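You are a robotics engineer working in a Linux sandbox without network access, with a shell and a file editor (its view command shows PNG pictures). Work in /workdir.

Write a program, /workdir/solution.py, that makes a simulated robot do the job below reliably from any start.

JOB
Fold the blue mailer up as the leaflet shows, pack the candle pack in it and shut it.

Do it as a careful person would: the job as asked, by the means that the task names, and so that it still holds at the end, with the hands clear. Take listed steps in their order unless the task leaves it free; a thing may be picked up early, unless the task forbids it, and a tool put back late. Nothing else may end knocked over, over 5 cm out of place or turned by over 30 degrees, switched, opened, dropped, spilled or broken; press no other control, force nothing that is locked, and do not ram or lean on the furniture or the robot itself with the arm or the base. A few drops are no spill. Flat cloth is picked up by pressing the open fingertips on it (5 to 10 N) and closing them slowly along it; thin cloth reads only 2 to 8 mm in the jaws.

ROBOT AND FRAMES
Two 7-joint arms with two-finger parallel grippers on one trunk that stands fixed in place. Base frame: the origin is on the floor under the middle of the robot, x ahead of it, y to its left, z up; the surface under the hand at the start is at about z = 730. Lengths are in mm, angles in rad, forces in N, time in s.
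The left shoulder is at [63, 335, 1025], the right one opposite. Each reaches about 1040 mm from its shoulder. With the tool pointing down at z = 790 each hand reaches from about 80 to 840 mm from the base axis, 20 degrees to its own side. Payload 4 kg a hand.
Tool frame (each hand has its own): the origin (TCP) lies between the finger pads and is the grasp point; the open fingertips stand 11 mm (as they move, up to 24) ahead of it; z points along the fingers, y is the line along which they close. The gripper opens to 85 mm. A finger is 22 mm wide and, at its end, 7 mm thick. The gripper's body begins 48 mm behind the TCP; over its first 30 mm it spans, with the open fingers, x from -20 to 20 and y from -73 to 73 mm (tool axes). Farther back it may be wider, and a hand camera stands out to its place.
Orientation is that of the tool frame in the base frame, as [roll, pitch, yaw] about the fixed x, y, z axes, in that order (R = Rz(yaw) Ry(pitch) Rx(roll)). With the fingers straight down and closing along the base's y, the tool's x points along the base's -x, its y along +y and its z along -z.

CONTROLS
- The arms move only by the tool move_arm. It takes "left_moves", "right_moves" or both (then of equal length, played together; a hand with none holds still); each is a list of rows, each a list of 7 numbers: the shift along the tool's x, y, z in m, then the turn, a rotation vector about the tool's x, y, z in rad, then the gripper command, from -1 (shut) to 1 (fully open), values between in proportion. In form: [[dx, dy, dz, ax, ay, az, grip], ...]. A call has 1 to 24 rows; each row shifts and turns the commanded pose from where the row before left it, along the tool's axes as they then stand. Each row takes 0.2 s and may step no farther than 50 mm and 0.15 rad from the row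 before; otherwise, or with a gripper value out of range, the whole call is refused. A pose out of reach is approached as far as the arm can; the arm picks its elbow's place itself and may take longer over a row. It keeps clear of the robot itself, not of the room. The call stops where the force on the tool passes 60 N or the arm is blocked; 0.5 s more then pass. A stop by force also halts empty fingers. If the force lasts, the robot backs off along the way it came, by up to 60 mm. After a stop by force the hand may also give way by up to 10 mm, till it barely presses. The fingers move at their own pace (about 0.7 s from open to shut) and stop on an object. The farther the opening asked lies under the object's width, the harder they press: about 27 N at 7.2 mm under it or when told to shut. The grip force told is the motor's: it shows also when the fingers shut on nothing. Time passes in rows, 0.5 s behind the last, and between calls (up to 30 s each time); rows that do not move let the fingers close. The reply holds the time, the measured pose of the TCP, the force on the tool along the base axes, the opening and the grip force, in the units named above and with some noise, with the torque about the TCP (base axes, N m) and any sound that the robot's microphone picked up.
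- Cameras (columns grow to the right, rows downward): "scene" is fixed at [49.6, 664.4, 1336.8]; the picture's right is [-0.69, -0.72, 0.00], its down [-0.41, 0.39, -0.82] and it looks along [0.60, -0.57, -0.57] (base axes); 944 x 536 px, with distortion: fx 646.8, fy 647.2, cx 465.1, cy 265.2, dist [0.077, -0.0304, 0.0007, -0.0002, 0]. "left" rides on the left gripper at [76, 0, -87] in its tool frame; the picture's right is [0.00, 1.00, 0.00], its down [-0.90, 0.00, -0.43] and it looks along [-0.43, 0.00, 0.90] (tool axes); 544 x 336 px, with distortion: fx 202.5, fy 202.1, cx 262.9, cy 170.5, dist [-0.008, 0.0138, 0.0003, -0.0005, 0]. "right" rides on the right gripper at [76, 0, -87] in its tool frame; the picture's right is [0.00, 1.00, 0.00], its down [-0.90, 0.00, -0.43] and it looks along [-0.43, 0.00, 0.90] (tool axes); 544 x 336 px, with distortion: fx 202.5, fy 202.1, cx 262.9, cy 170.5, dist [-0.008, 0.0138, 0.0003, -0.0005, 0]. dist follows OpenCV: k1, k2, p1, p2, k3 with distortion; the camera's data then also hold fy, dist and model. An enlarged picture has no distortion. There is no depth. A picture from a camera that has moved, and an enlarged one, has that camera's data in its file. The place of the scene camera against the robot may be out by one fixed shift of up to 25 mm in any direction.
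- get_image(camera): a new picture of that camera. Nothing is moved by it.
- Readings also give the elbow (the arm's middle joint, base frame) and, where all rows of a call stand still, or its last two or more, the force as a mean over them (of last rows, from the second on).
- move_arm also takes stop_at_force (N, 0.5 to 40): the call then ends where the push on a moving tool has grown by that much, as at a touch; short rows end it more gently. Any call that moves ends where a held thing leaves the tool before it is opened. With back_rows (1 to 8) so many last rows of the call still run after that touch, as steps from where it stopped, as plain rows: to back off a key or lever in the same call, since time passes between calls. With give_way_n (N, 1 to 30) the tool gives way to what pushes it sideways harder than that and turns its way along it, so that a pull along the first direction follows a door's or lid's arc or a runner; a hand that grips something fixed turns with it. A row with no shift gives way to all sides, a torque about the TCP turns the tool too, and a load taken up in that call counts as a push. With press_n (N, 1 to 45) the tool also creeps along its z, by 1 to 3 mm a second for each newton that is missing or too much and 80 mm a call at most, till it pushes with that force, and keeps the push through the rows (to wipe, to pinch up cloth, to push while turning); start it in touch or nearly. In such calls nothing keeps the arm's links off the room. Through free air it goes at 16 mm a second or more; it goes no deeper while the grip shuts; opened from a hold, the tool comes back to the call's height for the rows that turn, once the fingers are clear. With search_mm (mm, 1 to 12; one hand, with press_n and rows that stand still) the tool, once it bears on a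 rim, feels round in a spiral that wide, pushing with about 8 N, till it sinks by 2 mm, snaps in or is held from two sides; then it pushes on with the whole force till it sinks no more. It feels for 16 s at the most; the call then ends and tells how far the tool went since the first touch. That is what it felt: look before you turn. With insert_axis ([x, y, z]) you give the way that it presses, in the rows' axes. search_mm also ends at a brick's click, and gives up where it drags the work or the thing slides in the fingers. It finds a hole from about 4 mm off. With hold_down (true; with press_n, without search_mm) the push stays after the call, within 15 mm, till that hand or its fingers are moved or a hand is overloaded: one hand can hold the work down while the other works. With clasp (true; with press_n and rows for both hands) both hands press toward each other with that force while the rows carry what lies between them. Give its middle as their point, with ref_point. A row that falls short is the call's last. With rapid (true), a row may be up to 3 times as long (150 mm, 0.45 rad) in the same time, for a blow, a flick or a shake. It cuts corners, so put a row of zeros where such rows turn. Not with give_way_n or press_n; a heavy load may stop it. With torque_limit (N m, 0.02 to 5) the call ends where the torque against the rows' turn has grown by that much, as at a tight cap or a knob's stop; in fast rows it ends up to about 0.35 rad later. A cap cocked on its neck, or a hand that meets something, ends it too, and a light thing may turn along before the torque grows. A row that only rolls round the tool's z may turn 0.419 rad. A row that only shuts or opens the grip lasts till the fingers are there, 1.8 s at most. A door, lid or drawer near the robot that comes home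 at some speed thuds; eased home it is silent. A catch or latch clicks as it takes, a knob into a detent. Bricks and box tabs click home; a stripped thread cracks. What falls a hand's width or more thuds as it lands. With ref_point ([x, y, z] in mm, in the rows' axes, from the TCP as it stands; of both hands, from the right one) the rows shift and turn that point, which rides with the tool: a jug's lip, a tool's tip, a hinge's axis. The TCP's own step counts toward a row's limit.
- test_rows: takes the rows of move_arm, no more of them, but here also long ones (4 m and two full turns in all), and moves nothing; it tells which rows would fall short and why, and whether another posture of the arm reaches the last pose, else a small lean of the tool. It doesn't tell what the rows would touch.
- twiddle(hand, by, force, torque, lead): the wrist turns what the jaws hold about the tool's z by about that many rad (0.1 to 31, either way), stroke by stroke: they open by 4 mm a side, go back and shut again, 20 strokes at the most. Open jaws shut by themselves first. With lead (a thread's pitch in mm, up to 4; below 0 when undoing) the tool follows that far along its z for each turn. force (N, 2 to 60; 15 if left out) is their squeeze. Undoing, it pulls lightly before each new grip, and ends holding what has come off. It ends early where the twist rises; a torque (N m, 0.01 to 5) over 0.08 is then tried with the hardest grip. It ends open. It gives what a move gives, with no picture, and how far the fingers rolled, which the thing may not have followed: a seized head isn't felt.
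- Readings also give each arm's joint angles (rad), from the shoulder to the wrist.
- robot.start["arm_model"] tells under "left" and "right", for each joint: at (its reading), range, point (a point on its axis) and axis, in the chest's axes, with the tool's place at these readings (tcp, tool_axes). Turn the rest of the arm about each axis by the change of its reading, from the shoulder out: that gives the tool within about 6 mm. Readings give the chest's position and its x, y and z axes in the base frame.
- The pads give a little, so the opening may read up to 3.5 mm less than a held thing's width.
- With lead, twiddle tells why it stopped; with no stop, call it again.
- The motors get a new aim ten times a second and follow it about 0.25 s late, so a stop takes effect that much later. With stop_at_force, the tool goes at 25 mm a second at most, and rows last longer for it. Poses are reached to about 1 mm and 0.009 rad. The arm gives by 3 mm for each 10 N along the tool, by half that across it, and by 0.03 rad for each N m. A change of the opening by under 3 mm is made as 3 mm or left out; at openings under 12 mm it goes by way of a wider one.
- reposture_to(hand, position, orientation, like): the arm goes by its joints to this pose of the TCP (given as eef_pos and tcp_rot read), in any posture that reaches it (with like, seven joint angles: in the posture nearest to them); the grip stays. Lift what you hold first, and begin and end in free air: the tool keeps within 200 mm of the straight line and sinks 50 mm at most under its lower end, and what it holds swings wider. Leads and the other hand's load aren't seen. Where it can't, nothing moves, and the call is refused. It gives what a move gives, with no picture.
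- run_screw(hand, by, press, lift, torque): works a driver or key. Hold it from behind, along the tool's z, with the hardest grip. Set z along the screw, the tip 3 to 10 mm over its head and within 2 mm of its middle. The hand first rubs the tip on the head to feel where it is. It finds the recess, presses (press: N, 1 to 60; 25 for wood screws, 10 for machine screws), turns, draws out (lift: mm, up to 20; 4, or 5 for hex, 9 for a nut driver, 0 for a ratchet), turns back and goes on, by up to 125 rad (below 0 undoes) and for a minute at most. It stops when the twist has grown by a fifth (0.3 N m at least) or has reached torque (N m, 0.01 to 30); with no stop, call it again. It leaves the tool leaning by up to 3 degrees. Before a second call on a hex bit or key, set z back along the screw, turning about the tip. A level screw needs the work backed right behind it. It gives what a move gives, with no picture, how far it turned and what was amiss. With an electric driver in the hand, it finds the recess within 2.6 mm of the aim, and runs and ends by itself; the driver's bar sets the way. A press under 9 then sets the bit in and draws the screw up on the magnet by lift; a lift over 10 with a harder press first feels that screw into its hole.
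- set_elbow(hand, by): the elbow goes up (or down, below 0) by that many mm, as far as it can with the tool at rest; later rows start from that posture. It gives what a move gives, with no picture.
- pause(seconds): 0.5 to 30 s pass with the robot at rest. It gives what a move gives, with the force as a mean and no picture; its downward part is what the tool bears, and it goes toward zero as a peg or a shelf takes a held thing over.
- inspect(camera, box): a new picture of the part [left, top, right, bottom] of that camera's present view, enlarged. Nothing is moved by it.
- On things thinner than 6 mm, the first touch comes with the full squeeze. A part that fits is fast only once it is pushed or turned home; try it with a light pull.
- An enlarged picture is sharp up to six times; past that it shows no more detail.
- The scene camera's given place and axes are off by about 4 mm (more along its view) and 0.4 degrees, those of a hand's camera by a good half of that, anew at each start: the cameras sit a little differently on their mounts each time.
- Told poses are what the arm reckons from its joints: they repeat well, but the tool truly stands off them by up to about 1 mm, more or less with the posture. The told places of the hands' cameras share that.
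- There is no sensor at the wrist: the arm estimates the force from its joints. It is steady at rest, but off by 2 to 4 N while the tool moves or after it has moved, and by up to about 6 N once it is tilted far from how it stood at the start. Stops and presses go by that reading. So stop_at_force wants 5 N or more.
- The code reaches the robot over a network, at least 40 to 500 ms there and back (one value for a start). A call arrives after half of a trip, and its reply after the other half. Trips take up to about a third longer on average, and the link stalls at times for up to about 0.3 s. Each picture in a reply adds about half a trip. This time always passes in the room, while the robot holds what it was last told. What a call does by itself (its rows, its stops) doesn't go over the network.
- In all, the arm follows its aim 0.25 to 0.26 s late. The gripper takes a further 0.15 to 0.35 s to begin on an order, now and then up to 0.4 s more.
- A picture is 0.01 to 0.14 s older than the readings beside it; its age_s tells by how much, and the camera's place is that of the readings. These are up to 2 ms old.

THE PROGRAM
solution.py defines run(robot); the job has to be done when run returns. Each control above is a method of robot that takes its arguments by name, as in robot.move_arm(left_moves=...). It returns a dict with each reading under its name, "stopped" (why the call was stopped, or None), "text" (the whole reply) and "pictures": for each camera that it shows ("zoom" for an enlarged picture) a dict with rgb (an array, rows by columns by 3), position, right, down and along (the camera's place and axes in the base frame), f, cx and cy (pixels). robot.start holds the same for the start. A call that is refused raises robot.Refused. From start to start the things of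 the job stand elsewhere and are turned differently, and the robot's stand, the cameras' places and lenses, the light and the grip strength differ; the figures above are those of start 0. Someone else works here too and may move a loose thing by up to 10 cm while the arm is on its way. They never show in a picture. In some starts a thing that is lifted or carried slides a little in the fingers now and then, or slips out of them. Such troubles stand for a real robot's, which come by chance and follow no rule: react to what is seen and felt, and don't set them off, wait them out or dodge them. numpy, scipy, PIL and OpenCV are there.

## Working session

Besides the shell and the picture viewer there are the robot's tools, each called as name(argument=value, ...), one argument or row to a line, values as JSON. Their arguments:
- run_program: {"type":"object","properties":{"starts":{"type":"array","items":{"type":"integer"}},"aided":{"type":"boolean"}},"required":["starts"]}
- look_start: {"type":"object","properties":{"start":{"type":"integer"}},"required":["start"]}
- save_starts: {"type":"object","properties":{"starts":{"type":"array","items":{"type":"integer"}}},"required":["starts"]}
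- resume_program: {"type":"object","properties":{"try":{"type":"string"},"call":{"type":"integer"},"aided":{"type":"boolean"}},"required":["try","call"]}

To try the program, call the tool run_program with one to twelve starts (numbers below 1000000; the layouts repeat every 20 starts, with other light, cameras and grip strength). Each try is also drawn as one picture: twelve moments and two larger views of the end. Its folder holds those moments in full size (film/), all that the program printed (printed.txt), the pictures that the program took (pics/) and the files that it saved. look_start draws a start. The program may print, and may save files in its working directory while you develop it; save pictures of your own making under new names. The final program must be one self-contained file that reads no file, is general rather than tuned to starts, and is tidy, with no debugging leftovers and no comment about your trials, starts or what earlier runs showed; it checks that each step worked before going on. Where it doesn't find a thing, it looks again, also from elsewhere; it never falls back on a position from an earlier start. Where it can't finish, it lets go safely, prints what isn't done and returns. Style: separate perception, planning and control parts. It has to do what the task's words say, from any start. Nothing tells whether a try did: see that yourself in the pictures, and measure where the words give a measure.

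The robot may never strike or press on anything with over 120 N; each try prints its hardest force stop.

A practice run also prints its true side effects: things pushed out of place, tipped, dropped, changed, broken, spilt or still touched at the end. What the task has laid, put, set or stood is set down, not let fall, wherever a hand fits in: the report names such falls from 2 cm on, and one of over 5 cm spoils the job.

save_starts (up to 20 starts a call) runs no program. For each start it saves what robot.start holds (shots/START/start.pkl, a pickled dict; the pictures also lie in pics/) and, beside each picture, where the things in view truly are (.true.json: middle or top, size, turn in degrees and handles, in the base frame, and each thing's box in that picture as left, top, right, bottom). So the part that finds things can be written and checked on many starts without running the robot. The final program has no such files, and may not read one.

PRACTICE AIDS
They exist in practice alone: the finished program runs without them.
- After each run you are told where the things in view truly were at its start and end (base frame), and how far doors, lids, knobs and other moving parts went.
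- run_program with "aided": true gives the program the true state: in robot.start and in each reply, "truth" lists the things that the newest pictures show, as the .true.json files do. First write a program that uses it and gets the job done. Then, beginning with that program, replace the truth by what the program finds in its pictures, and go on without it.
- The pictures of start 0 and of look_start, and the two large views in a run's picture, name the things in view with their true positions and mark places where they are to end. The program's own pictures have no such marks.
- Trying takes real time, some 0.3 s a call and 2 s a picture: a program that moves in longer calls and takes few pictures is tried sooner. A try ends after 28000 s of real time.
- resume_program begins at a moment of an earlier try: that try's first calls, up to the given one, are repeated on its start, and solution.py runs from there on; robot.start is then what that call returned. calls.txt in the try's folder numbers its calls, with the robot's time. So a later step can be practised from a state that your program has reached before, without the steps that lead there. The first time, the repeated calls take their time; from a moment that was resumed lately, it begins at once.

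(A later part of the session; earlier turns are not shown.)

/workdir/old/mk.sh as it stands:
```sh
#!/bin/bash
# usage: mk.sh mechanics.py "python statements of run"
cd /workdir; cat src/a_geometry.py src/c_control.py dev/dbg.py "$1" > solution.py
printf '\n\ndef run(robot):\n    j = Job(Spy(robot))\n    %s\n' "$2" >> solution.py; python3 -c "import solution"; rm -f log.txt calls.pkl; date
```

```bash
cd /workdir && wc -l src/*.py && cat dev/mk.sh && sed -n 1,60p dev/kinrun.py && cat dev/smoke.py
```

```text
  159 src/1_geometry.py
  321 src/2_perception.py
  282 src/3_planning.py
  141 src/4_control.py
  536 src/5_job.py
 1439 total
#!/bin/bash
# usage: mk.sh true|spy|final ["python statements before j.run"] [first step]
cd /workdir
if [ $1 = final ]; then cat src/*.py > solution.py; else
cat src/*.py dev/dbg.py dev/$1_eyes.py > solution.py
printf '\n\ndef run(robot):\n    spy = Spy(robot, %s); j = spy.job = Job(spy)\n    %s\n    j.steps = lambda all=j.steps(): all[%s:]\n    try: j.run()\n    except Exception: log(traceback.format_exc()); raise\n' "${4:-0}" "${2:-pass}" "${3:-0}" >> solution.py; fi
python3 -c "import solution"; rm -rf log.txt calls.pkl looks.pkl __pycache__; date
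"""runs the job on the kinematic fake for the 20 layouts"""
import sys,types,glob,inspect; sys.path.insert(0,'/workdir/dev')
from fake import *
import fake
np.set_printoptions(precision=0,suppress=True,linewidth=170)
L=pickle.load(open('/workdir/dev/layouts.pkl','rb'))
def load():
    g={};src=''.join(open(f).read() for f in sorted(glob.glob('/workdir/src/*.py')));open('/tmp/all.py','w').write(src);exec(compile(src,'/tmp/all.py','exec'),g);return g
def set_elbow(s,hand,by):
    q=s.q[hand];x,R,J,P=fkj(hand,q);goal=P[3][2]+by/1000
    for i in range(150):
        _,_,J,P=fkj(hand,q);n=np.linalg.svd(J)[2][-1];d=(fkj(hand,q+1e-3*n)[3][3][2]-P[3][2])*1e3;e=goal-P[3][2]
        if abs(e)<.002 or abs(d)<.02: break
        q=step(hand,q+n*np.clip(e/d,-.08,.08),x,R,np.ones(7),it=2)
    s.q[hand]=q;s.t+=2;s.post=getattr(s,'post',[])+[np.r_[np.degrees(q[:6]),np.degrees(q[6])-s.az,by]];return s.read()
Fake.set_elbow=set_elbow
_rp=Fake.reposture_to
def reposture_to(s,**k):
    s.az=np.degrees(k['like'][6])+60;h=k['hand'];a=s.q[h];r=_rp(s,**k);Q=np.linspace(a,s.q[h],20)
    if h=='left': s.tw=getattr(s,'tw',[])+[(min(towel(q,s.leg) for q in Q),[f'{f.function}:{f.lineno}' for f in inspect.stack(0) if f.filename=='/tmp/all.py'][-2:][0])]
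    return r
def towel(q,leg):
    x,R,_,P=fkj('left',q);x=x*1000+CH;P=P*1000+CH;C=np.vstack([np.linspace(P[1],P[3],14),np.linspace(P[3],P[5],11),np.linspace(P[5],x-90*R[:,2],8)])
    lo,hi=np.array([leg[0]-150,leg[1]+624,1345]),np.array([leg[0]-120,leg[1]+811,2000])
    d=np.maximum(lo-C,C-hi); return (np.where((d>0).any(1),np.linalg.norm(np.maximum(d,0),axis=1),d.max(1))-46).min()
Fake.reposture_to=reposture_to
_mv=Fake.move_arm
def move_arm(s,**k):
    fr=([f for f in inspect.stack(0) if f.filename=="/tmp/all.py" and f.function not in('move','go','do','both','roll','pinch','bear','run','posture','stand_by','overview')] or inspect.stack(0))[0]
    s.tag=f'{fr.function}:{fr.lineno}';r=_mv(s,**k);r['text']='click';return r
Fake.move_arm=move_arm
def make(g,n):
    F=g['Frame'];m,p,leg=L[n]
    class Eyes:
        def __init__(s,r): s.inside=False
        def views(s,hands=(0,1)): return list(hands)
        def calibrate(s,*a): pass
        def table_span(s,*a): return leg[0]-212,leg[0]+242
        def pack(s,view,span,z=0): return F(*p) if z==0 else j.box
        def mailer(s,views,box,folds,*a): return box or F(*m),folds
    g['Eyes']=Eyes;f=Fake(n);f.leg=leg;j=g['Job'](f);j.require=lambda *a:None;j.arms.bear=lambda *a:None
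    return f,j
def faults(f):
    out={(tag,'l','towel'):20-c for c,tag in getattr(f,'tw',[]) if c<20}
    for tag,h,T,gap in f.rec:
        c=min(towel(np.radians(q),f.leg) for q in T[:,:7]) if h=='left' else 99
        if c<20: out[tag,'l','towel']=max(out.get((tag,'l','towel'),0),20-c)
    for tag,h,T,gap in f.rec:
        sg=1 if h=='left' else -1;m=np.abs(T).max(0)
        for k,v in (('q6-',5-T[:,5].min()),('q6+',m[5]-110),('q5',m[4]-140),('q7',m[6]-165),('q4+',m[3]-140),('q4-',22-T[:,3].min()),('q2',m[1]-112),('elz',870-T[:,9].min()),('elhi',T[:,9].max()-(1290 if h=='left' else 1500)),('leg',35-T[:,14].min()),('leaf',25-T[:,15].min()),('elzR',(980-T[:,9].min())*(h=='right')),('ely',40-(sg*T[:,8]).min()),('miss',m[10]-1),('gap',100-gap)):
            if v>0: out[tag,h[0],k]=max(out.get((tag,h[0],k),0),v)
    return out
if __name__=='__main__':
    import collections
    g=load();A=collections.defaultdict(list)
    for n in map(int,sys.argv[1:]) if sys.argv[1:] else range(20):
        f,j=make(g,n);j.run();print(n,'t=%.0f'%f.t,'calls',len(f.rec),end=' ')
        for k,v in faults(f).items(): A[k].append(f'{n}:{v:.0f}')
    for k,v in sorted(A.items(),key=lambda t:int(t[0][0].split(':')[1])): print(*k,' '.join(v))
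"""runs solution.py (a dev build) on the kinematic fake, to catch slips of the pen"""
import sys,os,runpy; sys.path.insert(0,'/workdir/dev')
from kinrun import *
os.chdir('/tmp'); n=4
real=[r for name,kw,r in calls('041_start4')+calls('042_start200') if name=='get_image']
f=Fake(n);f.leg=L[n][2];st=pickle.load(open('/workdir/shots/4/start.pkl','rb'))
truth=[t for r in real for t in r['truth']]
Fake.get_image=lambda s,camera:dict({k:v for k,v in real[-1].items()},truth=truth,pictures={camera:st['pictures'][camera]})
g=runpy.run_path('/workdir/solution.py');G=g['run'].__globals__
E=G['Eyes'];_m=E.mailer;_p=E.pack;B=E.__mro__[-2];m,p,leg=L[n]
def mailer(s,views,box,folds,doubtful=()): return box or G['Frame'](*m),folds
B.mailer=mailer;B.calibrate=lambda *a:None;B.table_span=lambda *a:(leg[0]-212,leg[0]+242)
B.pack=lambda s,v,span,z=0:(G['Frame'](*p) if z==0 else s.job.box)
_i=G['Job'].__init__
def init(s,r): _i(s,r);s.eyes.job=s
G['Job'].__init__=init
G['Job'].require=staticmethod(lambda *a:None);G['Arms'].bear=lambda *a:None
g['run'](f);os.path.exists('/tmp/log.txt') and print(open('/tmp/log.txt').read()[-400:])
```

```bash
cd /workdir && ls runs | tail -30; for d in runs/057_start*; do echo $d; grep -c REFUSED $d/log.txt; done
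```

```text
047_start11019
047_start216
047_start4004
048_start1001
048_start11019
048_start216
048_start3003
049_start3003
050_start3003
051_start3003
052_start107017
052_start118001
052_start129003
052_start140019
052_start151009
052_start30010
052_start41011
052_start52012
052_start63013
052_start74014
052_start85015
052_start96016
057_start17
057_start18
057_start300
057_start314
057_start321
057_start322
057_start356
057_start74014
runs/057_start17
0
runs/057_start18
0
runs/057_start300
0
runs/057_start314
0
runs/057_start321
0
runs/057_start322
0
runs/057_start356
0
runs/057_start74014
0
```

```bash
cd /workdir && cat src/1_geometry.py src/3_planning.py
```

```text
"""Folds the blue mailer, packs the candle pack in it and shuts the lid.

Mailer frame: origin under the middle of the base, X to the right, Y toward the lid, Z up; mm and degrees.
A hand's waypoints use u, the distance along X toward that hand's own side, so one path serves both hands.
"""
import re
from collections import namedtuple
from contextlib import suppress
from functools import partial

import cv2
import numpy as np
from scipy.spatial.transform import Rotation

# ================================================================ geometry

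TABLE = 730.0
X, Y, Z = np.eye(3)
HANDS = ('left', 'right')
SIGN = {'left': -1, 'right': 1}
OTHER = {'left': 'right', 'right': 'left'}
OPEN = 85.0
CARD = 3.0
PACK = np.array([150.0, 55.0, 36.0])


def vec(*values):
    return np.array(values, float)


def cos_sin(deg):
    return np.cos(np.radians(deg)), np.sin(np.radians(deg))


def ray(deg):
    return vec(*cos_sin(deg))


def rot(axis, deg):
    return Rotation.from_rotvec(np.radians(deg) * np.asarray(axis, float)).as_matrix()


def wrap(deg):
    return (deg + 180) % 360 - 180


def grid(*axes):
    return np.stack(np.meshgrid(*axes), -1).reshape(-1, len(axes)).astype(float)


def tool_axes(turn):
    """Axes of a tool given as (azimuth of its camera side, lean of its wrist along x, along y)."""
    lean = Rotation.from_rotvec(np.radians([-turn[2], turn[1], 0])).as_matrix()
    return lean @ rot(Z, turn[0] - 180) @ np.diag([-1.0, 1, -1])


def tool_turn(axes, near):
    """Inverse of tool_axes, with the azimuth closest to near."""
    normal = np.cross(-Z, axes[:, 2])
    size = np.linalg.norm(normal)
    lean = normal / max(size, 1e-9) * np.arctan2(size, -axes[2, 2])
    x = Rotation.from_rotvec(-lean).apply(axes[:, 0])
    azimuth = np.degrees(np.arctan2(x[1], x[0]))
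    return vec(near + wrap(azimuth - near), np.degrees(lean[1]), -np.degrees(lean[0]))


def tip_ahead(opening):
    """How far the fingertips stand ahead of the TCP."""
    return np.sqrt(57.5 ** 2 - (opening / 2 - 5.7) ** 2) - 33


def tool_place(model, joints):
    """The TCP and the tool's axes in the chest's frame, for an arm's model and its joint angles."""
    turn, shift = np.eye(3), np.zeros(3)
    for point, axis, change in zip(model['point'], model['axis'], joints - np.degrees(model['at'])):
        turned = turn @ rot(axis, change)
        turn, shift = turned, shift + (turn - turned) @ point
    return turn @ model['tcp'] + shift, turn @ np.transpose(model['tool_axes'])


# A hand in the base frame: the point between its fingertips, its turn (see tool_axes) and its opening.
Pose = namedtuple('Pose', 'tip turn opening')
# A hand in a thing's frame: its camera faces `azimuth` and its wrist leans by `lean` toward `toward`
# (0 outward, 90 along Y, 180 inward, 270 against Y).
Way = namedtuple('Way', 'u y z azimuth lean toward opening', defaults=(0, 0, 0))


class Frame(namedtuple('Frame', 'x y yaw')):
    """A place on the table."""

    def world(self, points):
        return np.asarray(points, float) @ rot(Z, self.yaw).T + vec(self.x, self.y, TABLE)

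    def local(self, points):
        return (np.asarray(points, float) - vec(self.x, self.y, TABLE)) @ rot(Z, self.yaw)

    def pose(self, hand, way):
        azimuth, toward = way.azimuth, way.toward
        if hand == 'left':
            azimuth, toward = 180 - azimuth, 180 - toward
        return Pose(self.world((SIGN[hand] * way.u, way.y, way.z)),
                    vec(azimuth + self.yaw, *(way.lean * ray(toward + self.yaw))), way.opening)

    def gap(self, other):
        """How far a point 100 mm from the origin moves at most between the two places."""
        return np.hypot(self.x - other.x, self.y - other.y) + 100 * np.radians(abs(wrap(self.yaw - other.yaw)))


# A part of the blank: the part it hangs on, a point of its hinge, the way it reaches from there, its flat outline.
Panel = namedtuple('Panel', 'parent hinge outward outline')


def blank_panels():
    def across(half):
        return np.array(half + [(-x, y) for x, y in half[::-1]], float)

    def along(half):
        return half + [(x, -y) for x, y in half[::-1]]

    notched = [(4, -101.5), (11, -111.3), (92.4, -111.3), (92.4, -56.5)]
    panels = {
        'base': Panel(None, vec(0, 0, 0), Y, across([(95.6, -56.5), (95.6, 56.5)])),
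        'front': Panel('base', vec(0, -56.5, 0), -Y, across(notched)),
        'back': Panel('base', vec(0, 56.5, 0), Y, across([(92.4, 56.5), (92.4, 111.6)])),
        'lid': Panel('back', vec(0, 111.6, 0), Y, across([(84.6, 111.6), (84.6, 221.2)])),
        'flap': Panel('lid', vec(0, 221.2, 0), Y, across([(80.3, 221.2), (80.3, 253), (74, 264), (63, 271)]))}
    ear = [(92.4, 59.5), (145.2, 59.5), (145.2, 93.8), (121, 107.5), (92.4, 109.8)]
    wing = [(84.6, 114), (99, 120), (112, 130), (122, 144), (130.9, 163), (130.9, 199), (84.6, 215.6)]
    inner = [(157.6, 53.6), (211.2, 51), (211.2, 38), (212.7, 38), (212.7, 21), (211.2, 21)]
    for side, sign in SIGN.items():
        for name, parent, outline in (
                ('front ear', 'front', [(x, -y) for x, y in ear]), ('back ear', 'back', ear), ('wing', 'lid', wing),
                ('outer', 'base', along([(95.6, 57.3), (151, 57.3)])),
                ('top', f'{side} outer', along([(151, 54.2), (157.6, 54.2)])),
                ('inner', f'{side} top', along(inner))):
            outline = np.array(outline) * (sign, 1)
            panels[f'{side} {name}'] = Panel(parent, vec(outline[0, 0], 0, 0), sign * X, outline)
    return panels


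def pack_panels():
    x, y, z = PACK / (2, 2, 1)
    panels = {'base': Panel(None, vec(0, 0, 0), Y, np.array([(x, -y), (x, y), (-x, y), (-x, -y)]))}
    for sign in (-1, 1):
        for name, outward, outline in (('end', X, [(x, -y), (x + z, -y), (x + z, y), (x, y)]),
                                       ('side', Y, [(x, y), (x, y + z), (-x, y + z), (-x, y)])):
            outline = sign * np.array(outline)
            panels[f'{name} {sign}'] = Panel('base', vec(*outline[0], 0), sign * outward, outline)
    return panels


PANELS = blank_panels()
FLAT = dict.fromkeys(PANELS, 0.0)


class Failed(Exception):
    """A step could not be brought to its end."""


# ================================================================ planning: places on the table

MIDDLE_OF_REACH = Frame(450, 50, -90)
FOLDING_ZONES = (215, -57, 57), (238, -14, 14), (160, -111, 105)


def pack_clearance(places, pack, zones):
    """Least gap between the pack and zones (half width, from Y, to Y) of a mailer at each of the places."""
    rim = np.array([(x, y, 0) for x in np.linspace(-.5, .5, 13) for y in (-.5, 0, .5)]) * PACK
    dx, dy = np.moveaxis(pack.world(rim)[:, :2] - places[..., None, :2], -1, 0)
    c, s = cos_sin(places[..., 2:])
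    u, y = abs(dx * c + dy * s), dy * c - dx * s
    return np.min([np.hypot(np.maximum(u - half, 0), y - np.clip(y, low, high)) for half, low, high in zones], (0, -1))


def folding_place(home, span, pack, depth):
    """A place in easy reach of both arms, at or left of the blank's own spot, with room for the fingers and
    with `depth` left free before the leaflet."""
    places = grid(np.arange(400, 531, 10), home.y + np.arange(0, 161, 10), np.arange(-110, -69, 5))
    x, y, yaw = places.T
    room = pack_clearance(places, pack, FOLDING_ZONES)
    lack = np.maximum(15 - room, 0) + np.maximum(span[0] + 140 - x, 0) + np.maximum(x + depth - span[1], 0)
    easiest_x = 490 - np.maximum(y - 150, 0) / 2
    strain = np.square([(x - easiest_x) / 30, (y - home.y) / 70, (y - 60) / 100, (yaw + 90) / 10]).sum(0)
    return Frame(*places[np.argmin(strain + 10 * lack)])


def sliding_route(start, goal, span, pack):
    """Places through which the blank slides from start to goal without brushing the pack."""
    start, goal = np.array(start), np.array(goal)
    zones = (215, -57, 57), (146, -111, 125)
    detours = grid(np.arange(-60, 61, 20), np.arange(0, 121, 20), np.linspace(-.5, .5, 5) * (goal - start)[2])
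    middles = (start + goal) / 2 + detours
    routes = np.concatenate([np.linspace(start, middles, 9, axis=1), np.linspace(middles, goal, 9, axis=1)], 1)
    wanted = min(10, pack_clearance(start, pack, zones))
    c, s = np.abs(cos_sin(routes[..., 2]))
    lack = np.maximum(wanted - pack_clearance(routes, pack, zones), 0)
    lack += np.maximum(routes[..., 0] + 215 * c + 57 * s + 5 - span[1], 0)
    best = routes[np.argmin(np.linalg.norm(detours, axis=1) + 20 * lack.sum(1))]
    return [Frame(*place) for place in best[2::3]]


def closing_place(home, span):
    """A place far enough out for both wrists to follow the lid toward the robot."""
    y = np.clip(home.y - 90, 10, 85)
    return Frame(min(545 + 0.3 * abs(y - 10), span[1] - 115), y, -90)


# ================================================================ planning: hand poses

VIEW = Way(210, -30, 190, 180, 30, 0)
LID_VIEW = VIEW._replace(z=220)
HIGH_VIEW = VIEW._replace(z=240)
SIDE_VIEW = VIEW._replace(azimuth=270)
LOW_VIEW = Way(200, -10, 110, 270, 45, 0)
BEFORE_FLAP = Way(130, -70, 195, 60, 25, -30, 30)
PACK_VIEW = VIEW._replace(u=100, y=0)
RIGHT_SHOULDER = vec(63, -335, 1025)
BACK_HINGE = vec(0, 56.5, CARD / 2)
SIDE_HINGE = vec(95.6, CARD / 2)
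LID_HINGE = vec(0, 57.5, 56.6)


def unfolding(joints):
    """Joint angles by which an elbow gets to its outer side in the plane of the shoulders and with the forearm
    steep, so that the arm keeps behind and under the washing that hangs over the table."""
    turn, tilt, twist, _, roll, pitch, spin = joints
    side = np.copysign(90, turn)
    shoulders = [(side, 0.8 * tilt, side + (twist - turn) * max(1 - abs(tilt) / 40, 0))]
    if side > 0:
        shoulders += [(90, -10, 90), (-90, -10, -90)]
    return [(*shoulder, 137, roll, pitch / 4, spin / 2) for shoulder in shoulders] + [(-90, 55, -90, 137, 40, 30, 0)]


def axes_of(way):
    return tool_axes((way.azimuth, *(way.lean * ray(way.toward))))


def aligned(tip, wrist, camera, opening, near):
    """The hand with its wrist and its camera lying from the fingertips in the given directions."""
    azimuth, *lean = tool_turn(np.column_stack([camera, np.cross(camera, wrist), -wrist]), near)
    return Way(*tip, azimuth, np.hypot(*lean), np.degrees(np.arctan2(lean[1], lean[0])), opening)


def drawn_back(way, by):
    return Way(*(vec(*way[:3]) - by * axes_of(way)[:, 2]), *way[3:])


def lowered(way, by):
    return way._replace(z=way.z - by)


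def turned(way, pivot, turn):
    axes = turn @ axes_of(way)
    return aligned(pivot + turn @ (vec(*way[:3]) - pivot), -axes[:, 2], axes[:, 0], way.opening, way.azimuth)


def pad_at(point, out, azimuth, lean, tilt, opening):
    """The hand with the lower edge of one pad at a point. That pad is the one toward `out`; the wrist leans
    that way by `lean` and toward the camera by `tilt`."""
    camera = vec(*ray(azimuth), 0)
    (cl, sl), (ct, st) = cos_sin(lean), cos_sin(tilt)
    across, up = out * cl - Z * sl, out * sl + Z * cl
    tip = vec(*point) - across * opening / 2 + up * 11 * abs(st)
    return aligned(tip, up * ct + camera * st, camera * ct - up * st, opening, azimuth)


def tip_at(point, normal, azimuth, lean, toward):
    """The shut hand with its fingertips touching a face at a point."""
    way = Way(0, 0, 0, azimuth, lean, toward)
    slope = np.abs(normal @ axes_of(way))
    return Way(*(point + normal * (11 * slope[0] + 7.5 * slope[1])), *way[3:])


def edge_lift(hinge, length, bite):
    """Three paths of (distance from the middle, height) for a pad that raises a flat panel: down and against its
    cut edge; up by friction, just enough to break the crease; under the sprung edge and on to upright."""
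    def arc(steps):
        return [(hinge + length * ray(a)[0] - into, max(length * ray(a)[1] - under, 0)) for a, into, under in steps]

    edge = hinge + length
    press = [(edge + 7, 14), (edge + 5, 1), (edge + 3, -1.5), (edge - bite, -1.5)]
    crack = arc([(a, bite + 2.5, .6) for a in np.linspace(0, 35, 5)[1:]] + [(30, 0, 0)])
    crack += [(edge + 4, length * ray(23)[1]), (edge + 4, 1)]
    stand = arc(((12, 3.5, 10), (25, 3.5, 11), (40, 3.5, 11), (55, 2, 11), (70, 0, 13))) + [(hinge + 4, length - 16)]
    return press, crack, stand


def blank_hold(box):
    """The right hand's fingertips on the base, leaning the way that leaves its arm neither folded nor stretched."""
    def strain(way):
        pose = box.pose('right', way)
        return abs(np.linalg.norm(pose.tip - 330 * tool_axes(pose.turn)[:, 2] - RIGHT_SHOULDER) - 430)

    return min((Way(30, 25, -5, toward + 220, 38, toward) for toward in range(-110, -9, 10)), key=strain)


def facing_robot(box, way):
    """The same grip with the left hand rolled half round, where the wrist could not turn to it otherwise."""
    return way._replace(azimuth=way.azimuth + 180) if box.yaw > -40 else way


def ear_pad(box, u, z):
    return facing_robot(box, pad_at((u, 80, z), X, 90, 3, 0, OPEN))


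def ear_grip(wall, ear, opening=0, off=0, slant=38):
    """Pinches a back ear, with the wrist slanting toward the lid."""
    turn = rot(X, wall) @ rot(-Y, ear)
    c, s = cos_sin(slant)
    return aligned(BACK_HINGE + 92.4 * X + turn @ vec(21, 24, off), turn @ vec(c, s, 0), turn @ vec(-s, c, 0),
                   opening, 90 + wall)


def ear_handle(box, wall, ear, opening=0, off=0):
    return facing_robot(box, ear_grip(wall, ear, opening, off, 15))


def ear_swing(wall):
    """Swings the back wall by an ear, which unfolds as the wall rises, so that the wrist stays up."""
    return ear_grip(wall, np.interp(wall, (0, 55, 90, 130, 150), (60, 55, 20, -12, -29)))


def front_pad(out, z, tilt=0):
    return pad_at((48, -out, z), -Y, 180, 3, tilt, OPEN)


def front_push(wall):
    c, s = cos_sin(wall)
    return pad_at((52, -56.5 - 42 * c - 1.5 * s, 1.5 + 42 * s - 1.5 * c), -Y, 180, 0, -25, 30)


def front_grip(opening=0, z=34):
    return pad_at((58, -56.5 - opening / 2, z), -Y, 180, 0, -28, opening)


def ear_push(end, ear):
    """Fingertips on the outer face of the 'front' or 'back' ear."""
    if end == 'back':
        stages = (-35, -15, 5, 25, 45, 70, 90, 115, 145)
        wall, mirror = 84, vec(1, 1, 1)
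        lean = np.interp(ear, stages, (45, 45, 45, 43, 42, 40, 36, 30, 30))
        toward = np.interp(ear, stages, (30, 25, 5, -20, -30, -40, -48, -60, -70))
    else:
        wall, mirror = 90, vec(1, -1, 1)
        lean, toward = 18, np.interp(ear, (-20, 90, 145), (-22, 0, 25))
    turn = rot(X, wall) @ rot(-Y, ear)
    point = BACK_HINGE + 92.4 * X + turn @ vec(38, 22, -CARD / 2)
    return tip_at(mirror * point, mirror * (turn @ -Z), 180, lean, toward)


def side_pad(u, z, lean, opening=40, tilt=8):
    """The hand across a side wall, with its outer pad at (u, z)."""
    return pad_at((u, 0, z), X, 270, lean, tilt, opening)


def inner_face(outer, total, reach):
    """A point on the inner wall, given the outer wall's angle and the sum of the side's three folds."""
    return SIDE_HINGE + 55.4 * ray(outer) + 6.6 * ray(outer + 8) + reach * ray(total) + CARD / 2 * ray(total - 90)


def side_scoop(angle):
    """The outer finger under the free edge of a side that is still straight."""
    return side_pad(*(SIDE_HINGE + 115.5 * ray(angle) + CARD / 2 * ray(angle - 90) - 17 * ray(60)), 30)


def side_grip(outer, total, opening=0):
    middle = SIDE_HINGE + 55.4 * ray(outer) + 6.6 * ray((outer + total) / 2) + 34 * ray(total)
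    return side_pad(*(middle + opening / 2 * ray(total - 90)), 90 - total, opening)


def side_crease(outer, total, lean=0):
    """The outer finger on the inner wall."""
    return side_pad(*inner_face(outer, total, 40), lean)


def side_push(outer, total, lean, reach=30):
    """The inner finger on the inner wall, while the outer finger stands behind the fold."""
    return side_pad(*(inner_face(outer, total, reach) + 43 * ray(-lean)), lean)


def over_pack(box, pack, z, opening=0, lean=0):
    """The right hand across the pack, turned as little as may be from how it will set it into the mailer."""
    yaw = box.yaw + (pack.yaw - box.yaw + 90) % 180 - 90
    return pack._replace(yaw=yaw).pose('right', Way(0, 0, z, 180, lean, -150 - yaw, opening))


def over_base(u, y, z, opening=0):
    """The hand over the base, leaning away from the open lid."""
    return Way(u, y, z, 180, 7, -90, opening)


def lid_axes(angle):
    return rot(X, 90 + angle)


def flap_point(lid, flap, u, reach, depth=0):
    return LID_HINGE + lid_axes(lid) @ vec(u, 109.6, 0) + lid_axes(lid + flap) @ vec(0, reach, depth)


def flap_grip(lid, flap, opening=0):
    turn = lid_axes(lid + flap)
    c, s = cos_sin(25)
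    return aligned(flap_point(lid, flap, 45, 24), turn @ vec(s, c, 0), turn @ vec(-c, s, 0), opening, 180)


def wing_grip(lid, wing, opening=0):
    turn = lid_axes(lid) @ rot(-Y, wing)
    c, s = cos_sin(8)
    tip = LID_HINGE + lid_axes(lid) @ vec(84.6, 0, 0) + turn @ vec(38, 72, 0)
    return aligned(tip, turn @ vec(s, c, 0), turn @ vec(-c, s, 0), opening, 180 - wing)


def astride(y, z, opening=66):
    """One pad at (y, z) before the tuck flap, the other finger over the lid."""
    return pad_at((8, y, z), -Y, 0, 0, 24, opening)


def flap_push(lid, flap):
    return astride(*flap_point(lid, flap, 0, 36, -CARD / 2)[1:])


def flap_is_in(folds):
    _, y, z = flap_point(folds['lid'], folds['flap'], 0, 49.8)
    return y > -69 and z < 52


def under_flap(lid, flap, u, gap=0):
    """Fingertips reaching in from the side under a tuck flap that stands out over the front wall."""
    _, y, z = flap_point(lid, flap, 0, 34)
    return Way(u, y - gap / 2, z - 29 - gap, 270, 60, 0)


def backstop(u, y, z):
    return Way(u, y, z, 270, 40, 23, 26)


def lid_push(lid, into=0):
    turn = lid_axes(lid)
    return tip_at(LID_HINGE + turn @ vec(55, 78, into - CARD / 2), turn @ -Z, 270, 28, 10)
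```

```bash
cd /workdir && cat src/4_control.py
```

```text
# ================================================================ control: the arms

class Arms:
    """Turns fingertip poses into rows for move_arm and keeps track of the commanded poses."""

    ELBOW_HEIGHT = {'left': 1130, 'right': 1175}

    def __init__(self, robot):
        self.robot = robot
        self.reading = robot.start
        self.aim = {}
        self.clicked = False
        for hand in HANDS:
            self.adopt(hand, np.clip(self.opening(hand), 0, OPEN))

    def opening(self, hand):
        return self.reading[hand + '_opening']

    def force(self, hand):
        return np.array(self.reading[hand + '_ft_force'])

    def pinches_card(self, hand):
        return self.aim[hand].opening == 0 and 0.5 * CARD < self.opening(hand) < 2.5 * CARD

    def grips_pack(self, hand):
        return self.aim[hand].opening == 0 and abs(self.opening(hand) - PACK[1]) < 8

    def measured(self, hand, azimuth, opening):
        axes = Rotation.from_euler('xyz', self.reading[hand + '_tcp_rot']).as_matrix()
        tip = np.array(self.reading[hand + '_eef_pos']) + axes[:, 2] * tip_ahead(opening)
        return Pose(tip, tool_turn(axes, azimuth), opening)

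    def adopt(self, hand, opening):
        """Takes a hand's measured pose as its aim, with as many turns of azimuth as its last joint has made."""
        wrist = np.degrees(self.reading[hand + '_joint angles'][6])
        self.aim[hand] = self.measured(hand, SIGN[hand] * (wrist + 45), opening)

    def actual(self, hand):
        return self.measured(hand, self.aim[hand].turn[0], self.aim[hand].opening)

    def lag(self, hand):
        """How far a hand is from where it was told to be."""
        return np.linalg.norm(self.actual(hand).tip - self.aim[hand].tip)

    @staticmethod
    def between(a, b, part):
        return Pose(*(p + (q - p) * part for p, q in zip(a, b)))

    @staticmethod
    def row(a, b):
        axes_a, axes_b = tool_axes(a.turn), tool_axes(b.turn)
        shift = b.tip - axes_b[:, 2] * tip_ahead(b.opening) - a.tip + axes_a[:, 2] * tip_ahead(a.opening)
        turn = Rotation.from_matrix(axes_a.T @ axes_b).as_rotvec()
        return [*map(float, axes_a.T @ shift / 1000), *map(float, turn), float(b.opening / OPEN * 2 - 1)]

    def row_count(self, a, b, step):
        sixths = np.array([self.row(self.between(a, b, k / 6), self.between(a, b, (k + 1) / 6)) for k in range(6)])
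        shift = 6000 * np.linalg.norm(sixths[:, :3], axis=1).max()
        turn = 6 * np.linalg.norm(sixths[:, 3:6], axis=1).max()
        only_rolls = shift < 1e-6 and np.abs(sixths[:, 3:5]).max() < 1e-9
        rows = max(shift / step, turn / (0.4 if only_rolls else 0.14), abs(b.opening - a.opening) / 30, 1)
        return int(np.ceil(rows - 1e-6))

    def move(self, paths, step=45, touch=None):
        """Plays the hands' lists of poses together, in rows of at most `step` mm; with `touch`, only up to a push
        of that many newtons."""
        tracks = {hand: [self.aim[hand]] for hand in paths}
        for k in range(max(map(len, paths.values()))):
            goals = {hand: path[min(k, len(path) - 1)] for hand, path in paths.items()}
            count = max(self.row_count(tracks[hand][-1], goals[hand], step) for hand in paths)
            for hand, track in tracks.items():
                track += [self.between(track[-1], goals[hand], (i + 1) / count) for i in range(count)]
        for first in range(0, len(track) - 1, 24):
            parts = {hand: track[first:first + 25] for hand, track in tracks.items()}
            rows = {hand + '_moves': list(map(self.row, part, part[1:])) for hand, part in parts.items()}
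            self.reading = self.robot.move_arm(**rows, **({'stop_at_force': touch} if touch else {}))
            self.clicked |= 'click' in self.reading['text']
            self.aim.update({hand: part[-1] for hand, part in parts.items()})
            stop = self.reading['stopped'] or ('out of reach' if 'out of reach' in self.reading['text'] else None)
            if not stop:
                continue
            number = re.search(r'in row (\d+)', stop)
            reached = min(first + (int(number.group(1)) if number else 24), len(track) - 1)
            rest = {hand: tracks.get(hand, [self.aim[hand]]) for hand in HANDS}
            self.aim.update({hand: track[reached] for hand, track in tracks.items()})
            self.aim = {hand: self.actual(hand) for hand in HANDS}
            if 'left the tool' in stop:
                return self.move({hand: track[reached + 1:] or track[-1:] for hand, track in rest.items()}, step, touch)
            if touch and number:
                return
            raise Failed(stop)

    def roll(self, hand, azimuth):
        """Turns a hand about its own axis."""
        aim = self.aim[hand]
        self.move({hand: [aim._replace(turn=vec(azimuth, *aim.turn[1:]))]})

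    def posture(self, hand, pose):
        """Goes to a pose with the wrist bent the natural way and the elbow out and low."""
        aim, pose = self.aim[hand], pose._replace(opening=self.aim[hand].opening)
        is_near = np.abs(pose.turn - aim.turn).max() < 30 and self.reading[hand + '_joint angles'][5] > 0.5
        axes, like = tool_axes(pose.turn), (-42, 74, -105, 104, 57, 79, SIGN[hand] * pose.turn[0] - 60)
        if is_near or not self.swing(hand, pose.tip - axes[:, 2] * tip_ahead(pose.opening), axes, like):
            self.move({hand: [pose]})
        if self.lag(hand) > 4:
            self.aim[hand] = self.actual(hand)
        self.set_elbow(hand)

    def swing(self, hand, tcp, axes, like):
        """Has the arm find its own way to a pose, joint by joint; tells whether there was one."""
        try:
            self.reading = self.robot.reposture_to(hand=hand, position=tcp.tolist(), like=np.radians(like).tolist(),
                                                   orientation=Rotation.from_matrix(axes).as_euler('xyz').tolist())
        except self.robot.Refused:
            return False
        self.adopt(hand, self.aim[hand].opening)
        return True

    def unfold(self, hand):
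        """Brings an elbow down on its outer side from whatever posture the arm is in."""
        model, chest, axes = (self.robot.start[key] for key in ('arm_model', 'chest position', 'chest axes'))
        for joints in unfolding(np.degrees(self.reading[hand + '_joint angles'])):
            tcp, turn = tool_place(model[hand], joints)
            self.swing(hand, chest + tcp @ axes, np.transpose(axes) @ turn, joints)

    def set_elbow(self, hand, height=None):
        rise = (height or self.ELBOW_HEIGHT[hand]) - self.reading[hand + '_elbow'][2]
        if abs(rise) > 25:
            self.reading = self.robot.set_elbow(hand=hand, by=float(rise))

    def bear(self, hand, force):
        """Shifts the aim of a hand that presses on something until it feels the given force."""
        for _ in range(3):
            miss = self.force(hand) - force
            if np.linalg.norm(miss) > 4:
                self.move({hand: [self.aim[hand]._replace(tip=self.aim[hand].tip + miss * vec(.45, .5, .6))]}, 6)

    def wait(self, seconds):
        self.reading = self.robot.pause(seconds=seconds)
```

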